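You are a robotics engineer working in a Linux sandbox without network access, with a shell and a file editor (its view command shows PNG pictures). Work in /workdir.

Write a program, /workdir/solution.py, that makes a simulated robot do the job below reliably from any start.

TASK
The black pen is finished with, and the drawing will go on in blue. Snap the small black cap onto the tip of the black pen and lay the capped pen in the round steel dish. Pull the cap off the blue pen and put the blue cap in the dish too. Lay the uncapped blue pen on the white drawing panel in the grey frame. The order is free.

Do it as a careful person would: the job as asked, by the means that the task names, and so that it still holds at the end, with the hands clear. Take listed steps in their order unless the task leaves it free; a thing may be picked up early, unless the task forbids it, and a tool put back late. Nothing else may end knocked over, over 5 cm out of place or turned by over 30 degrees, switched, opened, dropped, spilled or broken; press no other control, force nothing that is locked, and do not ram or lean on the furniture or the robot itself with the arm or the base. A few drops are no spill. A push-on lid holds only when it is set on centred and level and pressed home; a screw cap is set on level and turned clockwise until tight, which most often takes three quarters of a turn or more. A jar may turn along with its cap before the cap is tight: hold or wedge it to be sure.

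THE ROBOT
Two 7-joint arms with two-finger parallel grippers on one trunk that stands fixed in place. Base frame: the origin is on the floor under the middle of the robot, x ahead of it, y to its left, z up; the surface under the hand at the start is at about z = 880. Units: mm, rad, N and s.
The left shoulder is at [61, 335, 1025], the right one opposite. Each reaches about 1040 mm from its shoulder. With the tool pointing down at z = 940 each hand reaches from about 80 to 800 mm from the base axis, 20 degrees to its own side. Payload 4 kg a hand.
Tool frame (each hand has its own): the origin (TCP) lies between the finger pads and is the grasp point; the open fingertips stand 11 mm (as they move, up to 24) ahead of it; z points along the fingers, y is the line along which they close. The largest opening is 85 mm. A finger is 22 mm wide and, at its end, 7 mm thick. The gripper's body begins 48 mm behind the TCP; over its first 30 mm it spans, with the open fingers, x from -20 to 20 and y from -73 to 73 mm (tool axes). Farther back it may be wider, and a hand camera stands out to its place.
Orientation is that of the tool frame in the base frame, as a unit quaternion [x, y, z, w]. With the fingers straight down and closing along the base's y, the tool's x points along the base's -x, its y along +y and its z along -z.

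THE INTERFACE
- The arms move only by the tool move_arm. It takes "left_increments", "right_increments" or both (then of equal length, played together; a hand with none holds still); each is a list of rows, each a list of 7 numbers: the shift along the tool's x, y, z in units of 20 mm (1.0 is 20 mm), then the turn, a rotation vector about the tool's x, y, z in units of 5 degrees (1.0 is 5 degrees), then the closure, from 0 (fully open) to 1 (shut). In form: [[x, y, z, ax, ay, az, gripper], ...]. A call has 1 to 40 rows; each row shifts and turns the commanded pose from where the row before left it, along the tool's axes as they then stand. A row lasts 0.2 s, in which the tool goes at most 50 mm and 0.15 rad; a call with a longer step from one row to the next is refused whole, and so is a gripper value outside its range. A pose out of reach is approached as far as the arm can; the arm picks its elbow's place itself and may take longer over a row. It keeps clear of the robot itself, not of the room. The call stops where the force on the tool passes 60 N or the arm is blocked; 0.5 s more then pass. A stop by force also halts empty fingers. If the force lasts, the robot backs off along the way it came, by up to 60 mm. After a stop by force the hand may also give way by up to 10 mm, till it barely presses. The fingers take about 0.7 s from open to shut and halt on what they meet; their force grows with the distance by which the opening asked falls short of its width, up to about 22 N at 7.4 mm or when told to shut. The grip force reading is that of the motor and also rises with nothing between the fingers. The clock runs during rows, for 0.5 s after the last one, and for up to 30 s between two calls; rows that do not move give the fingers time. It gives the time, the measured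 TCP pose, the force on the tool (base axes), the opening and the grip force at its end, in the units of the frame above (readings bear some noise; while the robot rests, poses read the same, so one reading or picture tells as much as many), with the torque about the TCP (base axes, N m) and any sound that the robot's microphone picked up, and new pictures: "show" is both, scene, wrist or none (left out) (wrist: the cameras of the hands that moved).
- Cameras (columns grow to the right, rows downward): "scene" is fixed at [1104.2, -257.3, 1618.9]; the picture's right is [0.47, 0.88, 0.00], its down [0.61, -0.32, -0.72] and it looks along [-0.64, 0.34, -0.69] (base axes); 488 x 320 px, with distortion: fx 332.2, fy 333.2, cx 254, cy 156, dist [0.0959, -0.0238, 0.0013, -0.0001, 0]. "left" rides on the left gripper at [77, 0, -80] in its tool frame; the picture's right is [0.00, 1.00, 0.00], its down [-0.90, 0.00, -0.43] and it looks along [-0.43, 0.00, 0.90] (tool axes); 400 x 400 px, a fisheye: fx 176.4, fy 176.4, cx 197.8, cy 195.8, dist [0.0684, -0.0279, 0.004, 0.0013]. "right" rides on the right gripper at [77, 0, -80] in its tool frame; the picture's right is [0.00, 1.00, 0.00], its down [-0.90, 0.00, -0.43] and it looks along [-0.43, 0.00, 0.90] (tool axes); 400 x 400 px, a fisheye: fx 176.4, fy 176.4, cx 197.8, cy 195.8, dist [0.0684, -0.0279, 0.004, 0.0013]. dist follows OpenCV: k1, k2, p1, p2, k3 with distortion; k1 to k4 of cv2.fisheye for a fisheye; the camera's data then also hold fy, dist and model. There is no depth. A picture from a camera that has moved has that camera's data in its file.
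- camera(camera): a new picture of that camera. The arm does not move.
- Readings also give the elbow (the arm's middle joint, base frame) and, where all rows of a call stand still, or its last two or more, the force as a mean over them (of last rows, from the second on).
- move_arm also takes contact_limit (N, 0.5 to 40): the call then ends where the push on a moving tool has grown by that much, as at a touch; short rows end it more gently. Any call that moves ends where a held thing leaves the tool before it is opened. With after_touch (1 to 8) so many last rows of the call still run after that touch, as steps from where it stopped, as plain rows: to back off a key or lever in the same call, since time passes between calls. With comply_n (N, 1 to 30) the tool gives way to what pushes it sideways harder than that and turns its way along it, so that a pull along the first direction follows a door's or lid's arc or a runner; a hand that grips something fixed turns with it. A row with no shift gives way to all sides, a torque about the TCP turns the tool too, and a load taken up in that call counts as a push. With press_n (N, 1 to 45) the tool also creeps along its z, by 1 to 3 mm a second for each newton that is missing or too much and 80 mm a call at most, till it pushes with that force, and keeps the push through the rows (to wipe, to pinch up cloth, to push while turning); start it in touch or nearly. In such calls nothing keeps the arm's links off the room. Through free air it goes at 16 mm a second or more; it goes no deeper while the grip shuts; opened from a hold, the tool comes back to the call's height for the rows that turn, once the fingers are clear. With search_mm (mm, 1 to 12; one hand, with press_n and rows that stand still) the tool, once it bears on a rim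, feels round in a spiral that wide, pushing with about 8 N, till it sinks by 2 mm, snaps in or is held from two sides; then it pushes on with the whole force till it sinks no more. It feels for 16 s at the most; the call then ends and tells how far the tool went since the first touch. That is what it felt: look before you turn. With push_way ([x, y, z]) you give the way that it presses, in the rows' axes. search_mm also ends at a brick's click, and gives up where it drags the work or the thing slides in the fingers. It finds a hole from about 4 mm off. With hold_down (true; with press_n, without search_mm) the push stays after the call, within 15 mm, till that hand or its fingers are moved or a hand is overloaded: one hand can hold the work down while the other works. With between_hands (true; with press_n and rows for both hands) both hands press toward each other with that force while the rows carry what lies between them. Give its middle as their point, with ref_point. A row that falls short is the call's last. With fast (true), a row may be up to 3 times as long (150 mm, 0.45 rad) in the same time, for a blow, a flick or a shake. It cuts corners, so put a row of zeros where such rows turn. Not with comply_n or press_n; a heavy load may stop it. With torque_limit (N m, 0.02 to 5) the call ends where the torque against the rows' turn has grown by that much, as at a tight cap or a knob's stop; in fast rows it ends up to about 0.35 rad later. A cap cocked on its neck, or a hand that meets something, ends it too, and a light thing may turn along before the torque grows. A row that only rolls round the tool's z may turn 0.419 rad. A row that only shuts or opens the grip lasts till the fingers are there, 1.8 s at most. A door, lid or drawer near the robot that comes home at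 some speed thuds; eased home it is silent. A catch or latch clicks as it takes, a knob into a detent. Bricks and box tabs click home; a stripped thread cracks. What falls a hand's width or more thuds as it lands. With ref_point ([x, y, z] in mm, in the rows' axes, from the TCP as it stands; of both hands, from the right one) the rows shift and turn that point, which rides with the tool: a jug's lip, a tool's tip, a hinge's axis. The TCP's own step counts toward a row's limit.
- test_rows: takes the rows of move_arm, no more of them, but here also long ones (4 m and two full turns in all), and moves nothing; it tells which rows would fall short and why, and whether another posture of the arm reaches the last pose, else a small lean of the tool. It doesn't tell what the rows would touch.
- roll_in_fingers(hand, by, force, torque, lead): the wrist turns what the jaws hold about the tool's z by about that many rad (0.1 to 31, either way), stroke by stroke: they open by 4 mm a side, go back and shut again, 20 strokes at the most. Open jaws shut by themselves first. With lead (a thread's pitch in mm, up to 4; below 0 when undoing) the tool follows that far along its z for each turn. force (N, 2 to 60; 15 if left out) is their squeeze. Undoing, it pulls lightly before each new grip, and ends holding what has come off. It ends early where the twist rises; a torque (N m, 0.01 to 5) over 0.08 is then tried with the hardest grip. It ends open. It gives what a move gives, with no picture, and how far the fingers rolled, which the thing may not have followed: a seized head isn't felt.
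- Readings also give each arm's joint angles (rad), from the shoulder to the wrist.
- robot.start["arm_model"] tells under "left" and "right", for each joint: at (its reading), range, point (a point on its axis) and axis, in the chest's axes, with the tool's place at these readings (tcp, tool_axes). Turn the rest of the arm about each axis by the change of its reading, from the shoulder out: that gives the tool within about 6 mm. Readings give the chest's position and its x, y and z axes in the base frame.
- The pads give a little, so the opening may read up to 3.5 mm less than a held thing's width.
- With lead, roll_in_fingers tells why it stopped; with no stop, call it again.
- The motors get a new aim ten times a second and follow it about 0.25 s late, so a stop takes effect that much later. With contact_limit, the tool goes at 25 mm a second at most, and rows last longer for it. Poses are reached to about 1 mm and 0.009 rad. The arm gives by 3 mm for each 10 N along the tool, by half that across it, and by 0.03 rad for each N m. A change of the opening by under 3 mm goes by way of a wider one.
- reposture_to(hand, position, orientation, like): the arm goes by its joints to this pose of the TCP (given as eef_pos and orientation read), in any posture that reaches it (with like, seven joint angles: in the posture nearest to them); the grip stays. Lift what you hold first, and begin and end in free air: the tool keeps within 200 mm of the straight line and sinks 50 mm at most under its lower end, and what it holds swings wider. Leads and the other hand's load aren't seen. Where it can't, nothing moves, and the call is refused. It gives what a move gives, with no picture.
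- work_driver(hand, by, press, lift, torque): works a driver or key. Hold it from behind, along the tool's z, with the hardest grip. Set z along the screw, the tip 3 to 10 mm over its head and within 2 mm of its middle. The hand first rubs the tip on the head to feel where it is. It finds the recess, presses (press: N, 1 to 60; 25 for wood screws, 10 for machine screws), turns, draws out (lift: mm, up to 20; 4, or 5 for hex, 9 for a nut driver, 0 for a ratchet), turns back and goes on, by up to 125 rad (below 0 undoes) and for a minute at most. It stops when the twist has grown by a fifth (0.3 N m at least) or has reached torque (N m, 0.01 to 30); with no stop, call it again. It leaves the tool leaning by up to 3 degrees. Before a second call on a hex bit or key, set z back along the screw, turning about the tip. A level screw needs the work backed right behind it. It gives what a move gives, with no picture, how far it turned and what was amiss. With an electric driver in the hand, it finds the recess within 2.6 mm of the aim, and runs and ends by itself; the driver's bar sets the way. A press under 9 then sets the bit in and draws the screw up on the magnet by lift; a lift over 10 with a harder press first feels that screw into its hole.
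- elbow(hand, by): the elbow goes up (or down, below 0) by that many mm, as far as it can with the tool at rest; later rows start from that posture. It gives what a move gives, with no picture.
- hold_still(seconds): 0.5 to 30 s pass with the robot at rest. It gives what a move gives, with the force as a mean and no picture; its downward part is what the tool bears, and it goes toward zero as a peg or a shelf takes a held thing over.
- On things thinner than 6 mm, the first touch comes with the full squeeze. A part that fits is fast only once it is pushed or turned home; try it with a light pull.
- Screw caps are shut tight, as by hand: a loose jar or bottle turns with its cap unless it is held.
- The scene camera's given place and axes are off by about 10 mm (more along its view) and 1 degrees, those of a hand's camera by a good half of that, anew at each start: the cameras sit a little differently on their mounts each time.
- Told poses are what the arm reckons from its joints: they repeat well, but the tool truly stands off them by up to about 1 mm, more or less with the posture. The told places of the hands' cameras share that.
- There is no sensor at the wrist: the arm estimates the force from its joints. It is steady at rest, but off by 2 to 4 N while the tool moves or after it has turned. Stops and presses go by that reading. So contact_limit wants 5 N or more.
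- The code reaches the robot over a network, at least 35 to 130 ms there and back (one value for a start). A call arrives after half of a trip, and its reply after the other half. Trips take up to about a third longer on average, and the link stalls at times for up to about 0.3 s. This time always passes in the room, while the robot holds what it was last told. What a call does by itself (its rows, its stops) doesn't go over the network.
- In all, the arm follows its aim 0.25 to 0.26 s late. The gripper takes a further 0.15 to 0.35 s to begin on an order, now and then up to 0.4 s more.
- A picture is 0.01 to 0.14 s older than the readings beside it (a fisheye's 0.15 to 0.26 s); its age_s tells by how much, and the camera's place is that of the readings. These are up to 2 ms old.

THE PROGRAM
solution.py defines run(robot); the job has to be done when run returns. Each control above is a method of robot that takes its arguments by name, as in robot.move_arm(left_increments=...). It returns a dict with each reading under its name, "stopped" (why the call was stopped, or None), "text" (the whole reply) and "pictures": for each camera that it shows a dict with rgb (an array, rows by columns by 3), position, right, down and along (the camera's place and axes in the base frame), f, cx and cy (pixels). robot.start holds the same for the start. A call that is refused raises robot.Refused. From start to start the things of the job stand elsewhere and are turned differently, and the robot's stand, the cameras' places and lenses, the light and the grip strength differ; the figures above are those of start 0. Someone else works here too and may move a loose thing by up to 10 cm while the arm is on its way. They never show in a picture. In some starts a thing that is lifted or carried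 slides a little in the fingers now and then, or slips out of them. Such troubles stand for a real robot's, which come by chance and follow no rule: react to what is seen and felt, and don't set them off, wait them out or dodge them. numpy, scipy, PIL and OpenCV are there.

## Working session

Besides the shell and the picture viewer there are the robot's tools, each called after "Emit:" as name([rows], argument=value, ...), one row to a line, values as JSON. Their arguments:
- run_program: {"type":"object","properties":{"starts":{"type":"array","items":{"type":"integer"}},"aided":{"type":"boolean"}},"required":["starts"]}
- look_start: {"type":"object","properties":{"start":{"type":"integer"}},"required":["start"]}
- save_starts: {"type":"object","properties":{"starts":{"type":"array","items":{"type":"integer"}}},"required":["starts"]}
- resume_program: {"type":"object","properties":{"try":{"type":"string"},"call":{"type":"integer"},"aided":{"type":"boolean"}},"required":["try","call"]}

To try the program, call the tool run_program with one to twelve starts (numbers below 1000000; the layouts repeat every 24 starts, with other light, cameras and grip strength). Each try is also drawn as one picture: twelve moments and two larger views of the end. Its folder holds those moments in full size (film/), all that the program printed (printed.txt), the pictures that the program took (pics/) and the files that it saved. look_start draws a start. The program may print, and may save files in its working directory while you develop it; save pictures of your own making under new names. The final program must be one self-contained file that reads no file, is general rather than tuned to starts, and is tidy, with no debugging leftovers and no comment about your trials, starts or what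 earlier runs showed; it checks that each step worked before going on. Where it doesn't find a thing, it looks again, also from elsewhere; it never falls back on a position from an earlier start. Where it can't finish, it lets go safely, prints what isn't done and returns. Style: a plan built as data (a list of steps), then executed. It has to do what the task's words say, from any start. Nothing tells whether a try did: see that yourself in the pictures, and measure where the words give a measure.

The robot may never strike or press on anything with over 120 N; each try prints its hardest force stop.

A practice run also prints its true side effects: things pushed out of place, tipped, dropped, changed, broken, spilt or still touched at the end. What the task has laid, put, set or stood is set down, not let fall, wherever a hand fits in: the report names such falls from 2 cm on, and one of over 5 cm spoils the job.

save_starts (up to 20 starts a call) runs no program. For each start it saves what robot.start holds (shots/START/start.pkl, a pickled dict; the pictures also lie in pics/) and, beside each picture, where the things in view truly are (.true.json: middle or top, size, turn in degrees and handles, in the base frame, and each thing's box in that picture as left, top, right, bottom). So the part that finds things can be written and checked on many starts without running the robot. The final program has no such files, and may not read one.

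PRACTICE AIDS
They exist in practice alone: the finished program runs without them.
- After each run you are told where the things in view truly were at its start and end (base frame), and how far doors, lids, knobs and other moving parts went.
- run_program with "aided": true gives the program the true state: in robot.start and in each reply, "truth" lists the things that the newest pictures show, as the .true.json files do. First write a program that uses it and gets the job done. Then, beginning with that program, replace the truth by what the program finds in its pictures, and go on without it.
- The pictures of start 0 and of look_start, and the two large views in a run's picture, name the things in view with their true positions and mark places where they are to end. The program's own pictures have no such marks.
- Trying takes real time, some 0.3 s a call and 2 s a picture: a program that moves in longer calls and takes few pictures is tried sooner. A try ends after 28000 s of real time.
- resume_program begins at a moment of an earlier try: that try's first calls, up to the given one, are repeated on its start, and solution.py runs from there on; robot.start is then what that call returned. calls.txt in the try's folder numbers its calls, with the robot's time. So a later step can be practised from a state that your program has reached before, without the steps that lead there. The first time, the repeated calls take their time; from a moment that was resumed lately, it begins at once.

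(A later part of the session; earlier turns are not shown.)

Emit:
run_program(starts=[252,253,254,255,256,257,258,259,260,261,262,263])

```text
start 252: the program ran to its end; ended at 257 s after 175 calls; force stops 0; side effects: none; picture: runs/026_start252/film.png
truly, at the start (base frame, mm): pen middle [558.0, 0.0, 885.0], turned -90.0 degrees; steel parts dish middle [547.0, 200.0, 901.0], turned 108.0 degrees; pen middle [558.0, -250.0, 886.0], turned -90.0 degrees; white drawing panel top [798.0, 74.0, 885.0], turned -90.0 degrees; pen cap middle [500.0, -131.0, 893.0], turned -90.0 degrees; pen cap middle [621.0, -251.0, 885.0], turned -90.0 degrees; wavy front clamp lever middle [690.0, 265.0, 894.0], turned to -0.0 degrees (shut 0.0, open 90.0); wavy contour stand middle [719.0, 296.0, 1019.0], turned -135.0 degrees; wavy rear clamp lever middle [740.0, 315.0, 894.0], turned to -0.0 degrees (shut 0.0, open 90.0); spiral front clamp lever middle [790.0, 315.0, 894.0], turned to -0.0 degrees (shut 0.0, open 90.0); spiral contour stand middle [819.0, 346.0, 1029.0], turned -135.0 degrees
truly, at the end (base frame, mm): pen middle [548.0, 215.0, 915.0], turned 168.0 degrees; steel parts dish middle [547.0, 200.0, 901.0], turned 108.0 degrees; pen middle [802.0, 37.0, 890.0], turned -61.0 degrees; white drawing panel top [798.0, 74.0, 885.0], turned -90.0 degrees; pen cap middle [513.0, 203.0, 899.0], turned -90.0 degrees; pen cap middle [547.0, 154.0, 902.0], turned 179.0 degrees; wavy front clamp lever middle [690.0, 265.0, 894.0], turned to -0.0 degrees (shut 0.0, open 90.0); wavy contour stand middle [719.0, 296.0, 1019.0], turned -135.0 degrees; wavy rear clamp lever middle [740.0, 315.0, 894.0], turned to -0.0 degrees (shut 0.0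, open 90.0); spiral front clamp lever middle [790.0, 315.0, 894.0], turned to -0.0 degrees (shut 0.0, open 90.0); spiral contour stand middle [819.0, 346.0, 1029.0], turned -135.0 degrees
truly, parts that move: wavy front clamp lever turns from 0 (shut) to 90 (open) degrees: -0 at the start, -0 to -0 on the way, -0 at the end; wavy rear clamp lever turns from 0 (shut) to 90 (open) degrees: -0 at the start, -0 to -0 on the way, -0 at the end; spiral front clamp lever turns from 0 (shut) to 90 (open) degrees: -0 at the start, -0 to -0 on the way, -0 at the end; spiral rear clamp lever turns from 0 (shut) to 90 (open) degrees: -0 at the start, -0 to -0 on the way, -0 at the end
The job is done.

start 253: the program ran to its end; ended at 249 s after 173 calls; force stops 0; side effects: none; picture: runs/026_start253/film.png
truly, at the start (base frame, mm): pen middle [509.0, 49.0, 885.0], turned -90.0 degrees; steel parts dish middle [487.0, 305.0, 901.0], turned -140.0 degrees; pen middle [508.0, -200.0, 886.0], turned -90.0 degrees; white drawing panel top [748.0, 124.0, 885.0], turned -90.0 degrees; pen cap middle [450.0, -81.0, 893.0], turned -90.0 degrees; wavy front clamp lever middle [641.0, 315.0, 894.0], turned to -0.0 degrees (shut 0.0, open 90.0); wavy contour stand middle [669.0, 346.0, 1019.0], turned -135.0 degrees; pen cap middle [571.0, -201.0, 885.0], turned -90.0 degrees; wavy rear clamp lever middle [691.0, 365.0, 894.0], turned to -0.0 degrees (shut 0.0, open 90.0); spiral front clamp lever middle [741.0, 365.0, 894.0], turned to -0.0 degrees (shut 0.0, open 90.0); white drawing panel middle [748.0, 117.0, 884.0], turned -90.0 degrees; drawing frame middle [750.0, 125.0, 883.0], turned -90.0 degrees; spiral contour stand middle [769.0,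 396.0, 1029.0], turned -135.0 degrees; pen middle [759.0, 217.0, 894.0], turned 107.0 degrees
truly, at the end (base frame, mm): pen middle [487.0, 320.0, 915.0], turned 167.0 degrees; steel parts dish middle [487.0, 305.0, 901.0], turned -140.0 degrees; pen middle [752.0, 87.0, 890.0], turned -57.0 degrees; white drawing panel top [748.0, 124.0, 885.0], turned -90.0 degrees; pen cap middle [486.0, 259.0, 902.0], turned 179.0 degrees; pen cap middle [453.0, 307.0, 899.0], turned -90.0 degrees; wavy front clamp lever middle [641.0, 315.0, 894.0], turned to -0.0 degrees (shut 0.0, open 90.0); wavy contour stand middle [669.0, 346.0, 1019.0], turned -135.0 degrees; wavy rear clamp lever middle [691.0, 365.0, 894.0], turned to -0.0 degrees (shut 0.0, open 90.0); pen cap middle [680.0, -423.0, 893.0], turned -70.0 degrees; white drawing panel middle [748.0, 117.0, 884.0], turned -90.0 degrees; drawing frame middle [750.0, 125.0, 883.0], turned -90.0 degrees; spiral front clamp lever middle [741.0, 365.0, 894.0], turned to -0.0 degrees (shut 0.0, open 90.0); spiral contour stand middle [769.0, 396.0, 1029.0], turned -135.0 degrees; ruler middle [622.0, -528.0, 882.0], turned -88.0 degrees; pen middle [759.0, 217.0, 894.0], turned 107.0 degrees
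truly, parts that move: wavy front clamp lever turns from 0 (shut) to 90 (open) degrees: -0 at the start, -0 to -0 on the way, -0 at the end; wavy rear clamp lever turns from 0 (shut) to 90 (open) degrees: -0 at the start, -0 to -0 on the way, -0 at the end; spiral front clamp lever turns from 0 (shut) to 90 (open) degrees: -0 at the start, -0 to -0 on the way, -0 at the end; spiral rear clamp lever turns from 0 (shut) to 90 (open) degrees: -0 at the start, -0 to -0 on the way, -0 at the end
The job is done.

start 254: the program ran to its end; ended at 234 s after 169 calls; force stops 0; side effects: none; picture: runs/026_start254/film.png
truly, at the start (base frame, mm): pen middle [509.0, 49.0, 885.0], turned -90.0 degrees; steel parts dish middle [399.0, 461.0, 901.0], turned 116.0 degrees; pen middle [508.0, -200.0, 886.0], turned -90.0 degrees; white drawing panel top [748.0, 124.0, 885.0], turned -90.0 degrees; pen cap middle [450.0, -81.0, 893.0], turned -90.0 degrees; pen cap middle [571.0, -201.0, 885.0], turned -90.0 degrees; wavy front clamp lever middle [641.0, 315.0, 894.0], turned to -0.0 degrees (shut 0.0, open 90.0); wavy contour stand middle [669.0, 346.0, 1019.0], turned -135.0 degrees; wavy rear clamp lever middle [691.0, 365.0, 894.0], turned to -0.0 degrees (shut 0.0, open 90.0); pen cap middle [680.0, -423.0, 893.0], turned -70.0 degrees; spiral contour stand middle [769.0, 396.0, 1029.0], turned -135.0 degrees; spiral front clamp lever middle [741.0, 365.0, 894.0], turned to -0.0 degrees (shut 0.0, open 90.0)
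truly, at the end (base frame, mm): pen middle [399.0, 476.0, 915.0], turned 168.0 degrees; steel parts dish middle [399.0, 461.0, 901.0], turned 116.0 degrees; pen middle [752.0, 86.0, 890.0], turned -57.0 degrees; white drawing panel top [748.0, 124.0, 885.0], turned -90.0 degrees; pen cap middle [398.0, 415.0, 902.0], turned -179.0 degrees; pen cap middle [363.0, 463.0, 899.0], turned -90.0 degrees; wavy front clamp lever middle [641.0, 315.0, 894.0], turned to -0.0 degrees (shut 0.0, open 90.0); wavy contour stand middle [669.0, 346.0, 1019.0], turned -135.0 degrees; wavy rear clamp lever middle [691.0, 365.0, 894.0], turned to -0.0 degrees (shut 0.0, open 90.0); pen cap middle [680.0, -423.0, 893.0], turned -70.0 degrees; drawing frame middle [750.0, 125.0, 883.0], turned -90.0 degrees; white drawing panel middle [748.0, 117.0, 884.0], turned -90.0 degrees; spiral front clamp lever middle [741.0, 365.0, 894.0], turned to -0.0 degrees (shut 0.0, open 90.0); spiral contour stand middle [769.0, 396.0, 1029.0], turned -135.0 degrees; ruler middle [622.0, -528.0, 882.0], turned -88.0 degrees; pen middle [759.0, 217.0, 894.0], turned 107.0 degrees
truly, parts that move: wavy front clamp lever turns from 0 (shut) to 90 (open) degrees: -0 at the start, -0 to -0 on the way, -0 at the end; wavy rear clamp lever turns from 0 (shut) to 90 (open) degrees: -0 at the start, -0 to -0 on the way, -0 at the end; spiral front clamp lever turns from 0 (shut) to 90 (open) degrees: -0 at the start, -0 to -0 on the way, -0 at the end; spiral rear clamp lever turns from 0 (shut) to 90 (open) degrees: -0 at the start, -0 to -0 on the way, -0 at the end
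The job is done.

start 255: the program ran to its end; ended at 251 s after 177 calls; force stops 0; side effects: none; picture: runs/026_start255/film.png
truly, at the start (base frame, mm): pen middle [509.0, 49.0, 885.0], turned -90.0 degrees; steel parts dish middle [419.0, 283.0, 901.0], turned -137.0 degrees; pen middle [508.0, -200.0, 886.0], turned -90.0 degrees; white drawing panel top [748.0, 124.0, 885.0], turned -90.0 degrees; pen cap middle [450.0, -81.0, 893.0], turned -90.0 degrees; pen cap middle [571.0, -201.0, 885.0], turned -90.0 degrees; wavy front clamp lever middle [641.0, 315.0, 894.0], turned to -0.0 degrees (shut 0.0, open 90.0); wavy contour stand middle [669.0, 346.0, 1019.0], turned -135.0 degrees; wavy rear clamp lever middle [691.0, 365.0, 894.0], turned to -0.0 degrees (shut 0.0, open 90.0); white drawing panel middle [748.0, 117.0, 884.0], turned -90.0 degrees; drawing frame middle [750.0, 125.0, 883.0], turned -90.0 degrees; pen middle [759.0, 217.0, 894.0], turned 107.0 degrees; spiral contour stand middle [769.0, 396.0, 1029.0], turned -135.0 degrees; spiral front clamp lever middle [741.0, 365.0, 894.0], turned to -0.0 degrees (shut 0.0, open 90.0)
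truly, at the end (base frame, mm): pen middle [421.0, 298.0, 915.0], turned 171.0 degrees; steel parts dish middle [419.0, 283.0, 901.0], turned -137.0 degrees; pen middle [753.0, 87.0, 890.0], turned -56.0 degrees; white drawing panel top [748.0, 124.0, 885.0], turned -90.0 degrees; pen cap middle [421.0, 237.0, 902.0], turned -175.0 degrees; pen cap middle [385.0, 286.0, 899.0], turned -90.0 degrees; wavy front clamp lever middle [641.0, 315.0, 894.0], turned to -0.0 degrees (shut 0.0, open 90.0); wavy contour stand middle [669.0, 346.0, 1019.0], turned -135.0 degrees; wavy rear clamp lever middle [691.0, 365.0, 894.0], turned to -0.0 degrees (shut 0.0, open 90.0); pen cap middle [680.0, -423.0, 893.0], turned -70.0 degrees; white drawing panel middle [748.0, 117.0, 884.0], turned -90.0 degrees; drawing frame middle [750.0, 125.0, 883.0], turned -90.0 degrees; spiral front clamp lever middle [741.0, 365.0, 894.0], turned to -0.0 degrees (shut 0.0, open 90.0); spiral contour stand middle [769.0, 396.0, 1029.0], turned -135.0 degrees; ruler middle [622.0, -528.0, 882.0], turned -88.0 degrees; pen middle [759.0, 217.0, 894.0], turned 107.0 degrees
truly, parts that move: wavy front clamp lever turns from 0 (shut) to 90 (open) degrees: -0 at the start, -0 to -0 on the way, -0 at the end; wavy rear clamp lever turns from 0 (shut) to 90 (open) degrees: -0 at the start, -0 to -0 on the way, -0 at the end; spiral front clamp lever turns from 0 (shut) to 90 (open) degrees: -0 at the start, -0 to -0 on the way, -0 at the end; spiral rear clamp lever turns from 0 (shut) to 90 (open) degrees: -0 at the start, -0 to -0 on the way, -0 at the end
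The job is done.

start 256: the program ran to its end; ended at 260 s after 173 calls; force stops 0; side effects: none; picture: runs/026_start256/film.png
truly, at the start (base frame, mm): pen middle [559.0, 99.0, 885.0], turned -90.0 degrees; steel parts dish middle [485.0, 350.0, 901.0], turned 40.0 degrees; pen middle [558.0, -150.0, 886.0], turned -90.0 degrees; white drawing panel top [798.0, 174.0, 885.0], turned -90.0 degrees; pen cap middle [500.0, -31.0, 893.0], turned -90.0 degrees; pen cap middle [621.0, -151.0, 885.0], turned -90.0 degrees; wavy front clamp lever middle [691.0, 365.0, 894.0], turned to -0.0 degrees (shut 0.0, open 90.0); wavy contour stand middle [719.0, 396.0, 1019.0], turned -135.0 degrees; pen cap middle [730.0, -373.0, 893.0], turned -70.0 degrees
truly, at the end (base frame, mm): pen middle [484.0, 365.0, 915.0], turned 160.0 degrees; steel parts dish middle [485.0, 350.0, 901.0], turned 40.0 degrees; pen middle [803.0, 147.0, 890.0], turned -56.0 degrees; white drawing panel top [798.0, 174.0, 885.0], turned -90.0 degrees; pen cap middle [483.0, 305.0, 902.0], turned -175.0 degrees; pen cap middle [450.0, 355.0, 899.0], turned -89.0 degrees; wavy front clamp lever middle [691.0, 365.0, 894.0], turned to -0.0 degrees (shut 0.0, open 90.0); wavy contour stand middle [719.0, 396.0, 1019.0], turned -135.0 degrees; ruler middle [672.0, -478.0, 882.0], turned -88.0 degrees; wavy rear clamp lever middle [741.0, 415.0, 894.0], turned to -0.0 degrees (shut 0.0, open 90.0)
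truly, parts that move: wavy front clamp lever turns from 0 (shut) to 90 (open) degrees: -0 at the start, -0 to -0 on the way, -0 at the end; wavy rear clamp lever turns from 0 (shut) to 90 (open) degrees: -0 at the start, -0 to -0 on the way, -0 at the end; emergency stop slides from 0 (shut) to 8 (open) mm: 0 at the start, 0 to 0 on the way, 0 at the end; spiral front clamp lever turns from 0 (shut) to 90 (open) degrees: -0 at the start, -0 to -0 on the way, -0 at the end; spiral rear clamp lever turns from 0 (shut) to 90 (open) degrees: -0 at the start, -0 to -0 on the way, -0 at the end
The job is done.

start 257: the program ran to its end; ended at 235 s after 169 calls; force stops 0; side effects: none; picture: runs/026_start257/film.png
truly, at the start (base frame, mm): pen middle [559.0, 99.0, 885.0], turned -90.0 degrees; steel parts dish middle [434.0, 432.0, 901.0], turned -101.0 degrees; pen middle [558.0, -150.0, 886.0], turned -90.0 degrees; white drawing panel top [798.0, 174.0, 885.0], turned -90.0 degrees; pen cap middle [500.0, -31.0, 893.0], turned -90.0 degrees; wavy front clamp lever middle [691.0, 365.0, 894.0], turned to -0.0 degrees (shut 0.0, open 90.0); wavy contour stand middle [719.0, 396.0, 1019.0], turned -135.0 degrees; main switch middle [356.0, -120.0, 785.0], turned to 90.0 degrees (shut 0.0, open 90.0); pen cap middle [621.0, -151.0, 885.0], turned -90.0 degrees; light knob middle [355.0, -220.0, 785.0], turned to 90.0 degrees (shut 0.0, open 90.0); wavy rear clamp lever middle [741.0, 415.0, 894.0], turned to -0.0 degrees (shut 0.0, open 90.0); white drawing panel middle [798.0, 167.0, 884.0], turned -90.0 degrees; drawing frame middle [800.0, 175.0, 883.0], turned -90.0 degrees; spiral front clamp lever middle [791.0, 415.0, 894.0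], turned to -0.0 degrees (shut 0.0, open 90.0); spiral contour stand middle [819.0, 446.0, 1029.0], turned -135.0 degrees; pen middle [809.0, 267.0, 894.0], turned 107.0 degrees
truly, at the end (base frame, mm): pen middle [433.0, 446.0, 915.0], turned 159.0 degrees; steel parts dish middle [434.0, 432.0, 901.0], turned -101.0 degrees; pen middle [802.0, 136.0, 890.0], turned -55.0 degrees; white drawing panel top [798.0, 174.0, 885.0], turned -90.0 degrees; pen cap middle [433.0, 385.0, 902.0], turned -175.0 degrees; pen cap middle [399.0, 436.0, 899.0], turned -90.0 degrees; wavy front clamp lever middle [691.0, 365.0, 894.0], turned to -0.0 degrees (shut 0.0, open 90.0); wavy contour stand middle [719.0, 396.0, 1019.0], turned -135.0 degrees; pen cap middle [730.0, -373.0, 893.0], turned -70.0 degrees; ruler middle [672.0, -478.0, 882.0], turned -88.0 degrees; wavy rear clamp lever middle [741.0, 415.0, 894.0], turned to -0.0 degrees (shut 0.0, open 90.0)
truly, parts that move: wavy front clamp lever turns from 0 (shut) to 90 (open) degrees: -0 at the start, -0 to -0 on the way, -0 at the end; main switch turns from 0 (shut) to 90 (open) degrees: 90 at the start, 90 to 90 on the way, 90 at the end; light knob turns from 0 (shut) to 90 (open) degrees: 90 at the start, 90 to 90 on the way, 90 at the end; wavy rear clamp lever turns from 0 (shut) to 90 (open) degrees: -0 at the start, -0 to -0 on the way, -0 at the end; spiral front clamp lever turns from 0 (shut) to 90 (open) degrees: -0 at the start, -0 to -0 on the way, -0 at the end; emergency stop slides from 0 (shut) to 8 (open) mm: 0 at the start, 0 to 0 on the way, 0 at the end; spiral rear clamp lever turns from 0 (shut) to 90 (open) degrees: -0 at the start, -0 to -0 on the way, -0 at the end
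The job is done.

start 258: the program ran to its end; ended at 252 s after 176 calls; force stops 0; side effects: none; picture: runs/026_start258/film.png
truly, at the start (base frame, mm): pen middle [508.0, 50.0, 885.0], turned -90.0 degrees; steel parts dish middle [457.0, 288.0, 901.0], turned -171.0 degrees; pen middle [508.0, -200.0, 886.0], turned -90.0 degrees; white drawing panel top [748.0, 124.0, 885.0], turned -90.0 degrees; pen cap middle [450.0, -81.0, 893.0], turned -90.0 degrees; pen cap middle [571.0, -201.0, 885.0], turned -90.0 degrees; wavy front clamp lever middle [640.0, 315.0, 894.0], turned to -0.0 degrees (shut 0.0, open 90.0); wavy contour stand middle [669.0, 346.0, 1019.0], turned -135.0 degrees; pen cap middle [680.0, -423.0, 893.0], turned -70.0 degrees; wavy rear clamp lever middle [690.0, 365.0, 894.0], turned to -0.0 degrees (shut 0.0, open 90.0); white drawing panel middle [748.0, 118.0, 884.0], turned -90.0 degrees; drawing frame middle [750.0, 125.0, 883.0], turned -90.0 degrees; spiral contour stand middle [769.0, 396.0, 1029.0], turned -135.0 degrees; spiral front clamp lever middle [740.0, 365.0, 894.0], turned to -0.0 degrees (shut 0.0, open 90.0); ruler middle [622.0, -528.0, 882.0], turned -88.0 degrees; pen middle [759.0, 217.0, 894.0], turned 107.0 degrees
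truly, at the end (base frame, mm): pen middle [457.0, 303.0, 915.0], turned 169.0 degrees; steel parts dish middle [457.0, 288.0, 901.0], turned -171.0 degrees; pen middle [752.0, 86.0, 890.0], turned -57.0 degrees; white drawing panel top [748.0, 124.0, 885.0], turned -90.0 degrees; pen cap middle [456.0, 243.0, 902.0], turned 180.0 degrees; pen cap middle [423.0, 290.0, 899.0], turned -90.0 degrees; wavy front clamp lever middle [640.0, 315.0, 894.0], turned to -0.0 degrees (shut 0.0, open 90.0); wavy contour stand middle [669.0, 346.0, 1019.0], turned -135.0 degrees; wavy rear clamp lever middle [690.0, 365.0, 894.0], turned to -0.0 degrees (shut 0.0, open 90.0); pen cap middle [680.0, -423.0, 893.0], turned -70.0 degrees; white drawing panel middle [748.0, 118.0, 884.0], turned -90.0 degrees; drawing frame middle [750.0, 125.0, 883.0], turned -90.0 degrees; spiral front clamp lever middle [740.0, 365.0, 894.0], turned to -0.0 degrees (shut 0.0, open 90.0); spiral contour stand middle [769.0, 396.0, 1029.0], turned -135.0 degrees; ruler middle [622.0, -528.0, 882.0], turned -88.0 degrees; pen middle [759.0, 217.0, 894.0], turned 107.0 degrees
truly, parts that move: wavy front clamp lever turns from 0 (shut) to 90 (open) degrees: -0 at the start, -0 to -0 on the way, -0 at the end; wavy rear clamp lever turns from 0 (shut) to 90 (open) degrees: -0 at the start, -0 to -0 on the way, -0 at the end; spiral front clamp lever turns from 0 (shut) to 90 (open) degrees: -0 at the start, -0 to -0 on the way, -0 at the end; spiral rear clamp lever turns from 0 (shut) to 90 (open) degrees: -0 at the start, -0 to -0 on the way, -0 at the end
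The job is done.

start 259: the program ran to its end; ended at 242 s after 169 calls; force stops 0; side effects: none; picture: runs/026_start259/film.png
truly, at the start (base frame, mm): pen middle [459.0, 99.0, 885.0], turned -90.0 degrees; steel parts dish middle [347.0, 525.0, 901.0], turned 91.0 degrees; pen middle [458.0, -150.0, 886.0], turned -90.0 degrees; white drawing panel top [698.0, 174.0, 885.0], turned -90.0 degrees; pen cap middle [400.0, -31.0, 893.0], turned -90.0 degrees; wavy contour stand middle [619.0, 396.0, 1019.0], turned -135.0 degrees; pen cap middle [521.0, -151.0, 885.0], turned -90.0 degrees; wavy front clamp lever middle [591.0, 365.0, 894.0], turned to -0.0 degrees (shut 0.0, open 90.0); wavy rear clamp lever middle [641.0, 415.0, 894.0], turned to -0.0 degrees (shut 0.0, open 90.0); spiral contour stand middle [719.0, 446.0, 1029.0], turned -135.0 degrees; spiral front clamp lever middle [691.0, 415.0, 894.0], turned to -0.0 degrees (shut 0.0, open 90.0); pen middle [709.0, 267.0, 894.0], turned 107.0 degrees; spiral rear clamp lever middle [741.0, 465.0, 894.0], turned to -0.0 degrees (shut 0.0, open 90.0); drawing frame middle [700.0, 175.0, 883.0], turned -90.0 degrees; white drawing panel middle [698.0, 167.0, 884.0], turned -90.0 degrees
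truly, at the end (base frame, mm): pen middle [347.0, 540.0, 915.0], turned 167.0 degrees; steel parts dish middle [347.0, 525.0, 901.0], turned 91.0 degrees; pen middle [702.0, 134.0, 890.0], turned -51.0 degrees; white drawing panel top [698.0, 174.0, 885.0], turned -90.0 degrees; wavy front clamp lever middle [591.0, 365.0, 894.0], turned to -0.0 degrees (shut 0.0, open 90.0); wavy contour stand middle [619.0, 396.0, 1019.0], turned -135.0 degrees; pen cap middle [346.0, 479.0, 902.0], turned 180.0 degrees; pen cap middle [630.0, -373.0, 893.0], turned -70.0 degrees; white drawing panel middle [698.0, 167.0, 884.0], turned -90.0 degrees; drawing frame middle [700.0, 175.0, 883.0], turned -90.0 degrees; wavy rear clamp lever middle [641.0, 415.0, 894.0], turned to -0.0 degrees (shut 0.0, open 90.0); ruler middle [572.0, -478.0, 882.0], turned -88.0 degrees; pen cap middle [312.0, 528.0, 899.0], turned -90.0 degrees; pen middle [709.0, 267.0, 894.0], turned 107.0 degrees; spiral front clamp lever middle [691.0, 415.0, 894.0], turned to -0.0 degrees (shut 0.0, open 90.0); spiral contour stand middle [719.0, 446.0, 1029.0], turned -135.0 degrees
truly, parts that move: wavy front clamp lever turns from 0 (shut) to 90 (open) degrees: -0 at the start, -0 to -0 on the way, -0 at the end; wavy rear clamp lever turns from 0 (shut) to 90 (open) degrees: -0 at the start, -0 to -0 on the way, -0 at the end; spiral front clamp lever turns from 0 (shut) to 90 (open) degrees: -0 at the start, -0 to -0 on the way, -0 at the end; spiral rear clamp lever turns from 0 (shut) to 90 (open) degrees: -0 at the start, -0 to -0 on the way, -0 at the end
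The job is done.

start 260: the program ran to its end; ended at 245 s after 176 calls; force stops 0; side effects: none; picture: runs/026_start260/film.png
truly, at the start (base frame, mm): pen middle [509.0, 49.0, 885.0], turned -90.0 degrees; steel parts dish middle [443.0, 279.0, 901.0], turned 13.0 degrees; pen middle [508.0, -200.0, 886.0], turned -90.0 degrees; white drawing panel top [748.0, 124.0, 885.0], turned -90.0 degrees; pen cap middle [450.0, -81.0, 893.0], turned -90.0 degrees; wavy front clamp lever middle [641.0, 315.0, 894.0], turned to -0.0 degrees (shut 0.0, open 90.0); wavy contour stand middle [669.0, 346.0, 1019.0], turned -135.0 degrees; pen cap middle [571.0, -201.0, 885.0], turned -90.0 degrees; wavy rear clamp lever middle [691.0, 365.0, 894.0], turned to -0.0 degrees (shut 0.0, open 90.0); white drawing panel middle [748.0, 117.0, 884.0], turned -90.0 degrees; drawing frame middle [750.0, 125.0, 883.0], turned -90.0 degrees; pen middle [759.0, 217.0, 894.0], turned 107.0 degrees; spiral front clamp lever middle [741.0, 365.0, 894.0], turned to -0.0 degrees (shut 0.0, open 90.0); spiral contour stand middle [769.0, 396.0, 1029.0], turned -135.0 degrees
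truly, at the end (base frame, mm): pen middle [443.0, 293.0, 915.0], turned 167.0 degrees; steel parts dish middle [443.0, 279.0, 901.0], turned 14.0 degrees; pen middle [749.0, 86.0, 890.0], turned -56.0 degrees; white drawing panel top [748.0, 124.0, 885.0], turned -90.0 degrees; pen cap middle [442.0, 233.0, 902.0], turned 180.0 degrees; pen cap middle [408.0, 282.0, 899.0], turned -90.0 degrees; wavy front clamp lever middle [641.0, 315.0, 894.0], turned to -0.0 degrees (shut 0.0, open 90.0); wavy contour stand middle [669.0, 346.0, 1019.0], turned -135.0 degrees; wavy rear clamp lever middle [691.0, 365.0, 894.0], turned to -0.0 degrees (shut 0.0, open 90.0); pen cap middle [680.0, -423.0, 893.0], turned -70.0 degrees; white drawing panel middle [748.0, 117.0, 884.0], turned -90.0 degrees; drawing frame middle [750.0, 125.0, 883.0], turned -90.0 degrees; spiral front clamp lever middle [741.0, 365.0, 894.0], turned to -0.0 degrees (shut 0.0, open 90.0); spiral contour stand middle [769.0, 396.0, 1029.0], turned -135.0 degrees; ruler middle [622.0, -528.0, 882.0], turned -88.0 degrees; pen middle [759.0, 217.0, 894.0], turned 107.0 degrees
truly, parts that move: wavy front clamp lever turns from 0 (shut) to 90 (open) degrees: -0 at the start, -0 to -0 on the way, -0 at the end; wavy rear clamp lever turns from 0 (shut) to 90 (open) degrees: -0 at the start, -0 to -0 on the way, -0 at the end; spiral front clamp lever turns from 0 (shut) to 90 (open) degrees: -0 at the start, -0 to -0 on the way, -0 at the end; spiral rear clamp lever turns from 0 (shut) to 90 (open) degrees: -0 at the start, -0 to -0 on the way, -0 at the end
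The job is done.

start 261: the program ran to its end; ended at 249 s after 179 calls; force stops 0; side effects: none; picture: runs/026_start261/film.png
truly, at the start (base frame, mm): pen middle [458.0, -1.0, 885.0], turned -90.0 degrees; steel parts dish middle [438.0, 135.0, 901.0], turned 105.0 degrees; pen middle [458.0, -250.0, 886.0], turned -90.0 degrees; white drawing panel top [698.0, 74.0, 885.0], turned -90.0 degrees; pen cap middle [400.0, -131.0, 893.0], turned -90.0 degrees; pen cap middle [521.0, -251.0, 885.0], turned -90.0 degrees; wavy front clamp lever middle [591.0, 265.0, 894.0], turned to -0.0 degrees (shut 0.0, open 90.0); wavy contour stand middle [619.0, 296.0, 1019.0], turned -135.0 degrees; pen cap middle [630.0, -473.0, 893.0], turned -70.0 degrees; wavy rear clamp lever middle [641.0, 315.0, 894.0], turned to -0.0 degrees (shut 0.0, open 90.0); white drawing panel middle [698.0, 67.0, 884.0], turned -90.0 degrees; drawing frame middle [700.0, 75.0, 883.0], turned -90.0 degrees
truly, at the end (base frame, mm): pen middle [439.0, 150.0, 915.0], turned 168.0 degrees; steel parts dish middle [438.0, 135.0, 901.0], turned 105.0 degrees; pen middle [702.0, 35.0, 890.0], turned -57.0 degrees; white drawing panel top [698.0, 74.0, 885.0], turned -90.0 degrees; pen cap middle [404.0, 140.0, 899.0], turned -90.0 degrees; pen cap middle [438.0, 89.0, 902.0], turned -180.0 degrees; wavy front clamp lever middle [591.0, 265.0, 894.0], turned to -0.0 degrees (shut 0.0, open 90.0); wavy contour stand middle [619.0, 296.0, 1019.0], turned -135.0 degrees; wavy rear clamp lever middle [641.0, 315.0, 894.0], turned to -0.0 degrees (shut 0.0, open 90.0); spiral contour stand middle [719.0, 346.0, 1029.0], turned -135.0 degrees; spiral front clamp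 lever middle [691.0, 315.0, 894.0], turned to -0.0 degrees (shut 0.0, open 90.0); drawing frame middle [700.0, 75.0, 883.0], turned -90.0 degrees; pen cap middle [630.0, -473.0, 893.0], turned -70.0 degrees; white drawing panel middle [698.0, 67.0, 884.0], turned -90.0 degrees; pen middle [709.0, 167.0, 894.0], turned 107.0 degrees; spiral rear clamp lever middle [741.0, 365.0, 894.0], turned to -0.0 degrees (shut 0.0, open 90.0)
truly, parts that move: wavy front clamp lever turns from 0 (shut) to 90 (open) degrees: -0 at the start, -0 to -0 on the way, -0 at the end; wavy rear clamp lever turns from 0 (shut) to 90 (open) degrees: -0 at the start, -0 to -0 on the way, -0 at the end; spiral front clamp lever turns from 0 (shut) to 90 (open) degrees: -0 at the start, -0 to -0 on the way, -0 at the end; spiral rear clamp lever turns from 0 (shut) to 90 (open) degrees: -0 at the start, -0 to -0 on the way, -0 at the end
The job is done.

start 262: the program ran to its end; ended at 258 s after 181 calls; force stops 0; side effects: none; picture: runs/026_start262/film.png
truly, at the start (base frame, mm): pen middle [509.0, 99.0, 885.0], turned -90.0 degrees; steel parts dish middle [363.0, 441.0, 901.0], turned -14.0 degrees; pen middle [508.0, -150.0, 886.0], turned -90.0 degrees; white drawing panel top [748.0, 174.0, 885.0], turned -90.0 degrees; pen cap middle [450.0, -31.0, 893.0], turned -90.0 degrees; wavy front clamp lever middle [641.0, 365.0, 894.0], turned to -0.0 degrees (shut 0.0, open 90.0); wavy contour stand middle [669.0, 396.0, 1019.0], turned -135.0 degrees; pen cap middle [571.0, -151.0, 885.0], turned -90.0 degrees; wavy rear clamp lever middle [691.0, 415.0, 894.0], turned to -0.0 degrees (shut 0.0, open 90.0); white drawing panel middle [748.0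, 167.0, 884.0], turned -90.0 degrees; drawing frame middle [750.0, 175.0, 883.0], turned -90.0 degrees
truly, at the end (base frame, mm): pen middle [364.0, 456.0, 915.0], turned 37.0 degrees; steel parts dish middle [363.0, 441.0, 901.0], turned -14.0 degrees; pen middle [753.0, 146.0, 890.0], turned -54.0 degrees; white drawing panel top [748.0, 174.0, 885.0], turned -90.0 degrees; pen cap middle [364.0, 396.0, 902.0], turned -179.0 degrees; pen cap middle [329.0, 444.0, 899.0], turned -90.0 degrees; wavy front clamp lever middle [641.0, 365.0, 894.0], turned to -0.0 degrees (shut 0.0, open 90.0); wavy contour stand middle [669.0, 396.0, 1019.0], turned -135.0 degrees; pen cap middle [680.0, -373.0, 893.0], turned -70.0 degrees; ruler middle [622.0, -478.0, 882.0], turned -88.0 degrees; wavy rear clamp lever middle [691.0, 415.0, 894.0], turned to -0.0 degrees (shut 0.0, open 90.0); white drawing panel middle [748.0, 167.0, 884.0], turned -90.0 degrees; drawing frame middle [750.0, 175.0, 883.0], turned -90.0 degrees; spiral front clamp lever middle [741.0, 415.0, 894.0], turned to -0.0 degrees (shut 0.0, open 90.0); pen middle [759.0, 267.0, 894.0], turned 107.0 degrees; spiral contour stand middle [769.0, 446.0, 1029.0], turned -135.0 degrees
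truly, parts that move: wavy front clamp lever turns from 0 (shut) to 90 (open) degrees: -0 at the start, -0 to -0 on the way, -0 at the end; wavy rear clamp lever turns from 0 (shut) to 90 (open) degrees: -0 at the start, -0 to -0 on the way, -0 at the end; spiral front clamp lever turns from 0 (shut) to 90 (open) degrees: -0 at the start, -0 to -0 on the way, -0 at the end; emergency stop slides from 0 (shut) to 8 (open) mm: 0 at the start, 0 to 0 on the way, 0 at the end; spiral rear clamp lever turns from 0 (shut) to 90 (open) degrees: -0 at the start, -0 to -0 on the way, -0 at the end
pick up the black pen: the black pen is no longer where it was seen
The job is done.

start 263: the program ran to its end; ended at 249 s after 173 calls; force stops 0; side effects: none; picture: runs/026_start263/film.png
truly, at the start (base frame, mm): pen middle [458.0, 50.0, 885.0], turned -90.0 degrees; steel parts dish middle [314.0, 295.0, 901.0], turned -117.0 degrees; pen middle [458.0, -200.0, 886.0], turned -90.0 degrees; white drawing panel top [698.0, 124.0, 885.0], turned -90.0 degrees; pen cap middle [400.0, -81.0, 893.0], turned -90.0 degrees; pen cap middle [521.0, -201.0, 885.0], turned -90.0 degrees; wavy front clamp lever middle [590.0, 315.0, 894.0], turned to -0.0 degrees (shut 0.0, open 90.0); wavy contour stand middle [619.0, 346.0, 1019.0], turned -135.0 degrees; wavy rear clamp lever middle [640.0, 365.0, 894.0], turned to -0.0 degrees (shut 0.0, open 90.0); white drawing panel middle [698.0, 118.0, 884.0], turned -90.0 degrees; drawing frame middle [700.0, 125.0, 883.0], turned -90.0 degrees; spiral front clamp lever middle [690.0, 365.0, 894.0], turned to -0.0 degrees (shut 0.0, open 90.0); pen middle [709.0, 217.0, 894.0], turned 107.0 degrees;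 spiral contour stand middle [719.0, 396.0, 1029.0], turned -135.0 degrees; pen cap middle [630.0, -423.0, 893.0], turned -70.0 degrees; spiral rear clamp lever middle [740.0, 415.0, 894.0], turned to -0.0 degrees (shut 0.0, open 90.0)
truly, at the end (base frame, mm): pen middle [315.0, 310.0, 915.0], turned 169.0 degrees; steel parts dish middle [314.0, 295.0, 901.0], turned -117.0 degrees; pen middle [701.0, 87.0, 890.0], turned -54.0 degrees; white drawing panel top [698.0, 124.0, 885.0], turned -90.0 degrees; pen cap middle [314.0, 249.0, 902.0], turned 180.0 degrees; pen cap middle [281.0, 297.0, 899.0], turned -90.0 degrees; wavy front clamp lever middle [590.0, 315.0, 894.0], turned to -0.0 degrees (shut 0.0, open 90.0); wavy contour stand middle [619.0, 346.0, 1019.0], turned -135.0 degrees; wavy rear clamp lever middle [640.0, 365.0, 894.0], turned to -0.0 degrees (shut 0.0, open 90.0); pen cap middle [630.0, -423.0, 893.0], turned -70.0 degrees; drawing frame middle [700.0, 125.0, 883.0], turned -90.0 degrees; white drawing panel middle [698.0, 118.0, 884.0], turned -90.0 degrees; spiral front clamp lever middle [690.0, 365.0, 894.0], turned to -0.0 degrees (shut 0.0, open 90.0); spiral contour stand middle [719.0, 396.0, 1029.0], turned -135.0 degrees; pen middle [709.0, 217.0, 894.0], turned 107.0 degrees; ruler middle [572.0, -528.0, 882.0], turned -88.0 degrees
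truly, parts that move: wavy front clamp lever turns from 0 (shut) to 90 (open) degrees: -0 at the start, -0 to -0 on the way, -0 at the end; wavy rear clamp lever turns from 0 (shut) to 90 (open) degrees: -0 at the start, -0 to -0 on the way, -0 at the end; spiral front clamp lever turns from 0 (shut) to 90 (open) degrees: -0 at the start, -0 to -0 on the way, -0 at the end; spiral rear clamp lever turns from 0 (shut) to 90 (open) degrees: -0 at the start, -0 to -0 on the way, -0 at the end
The job is done.
```

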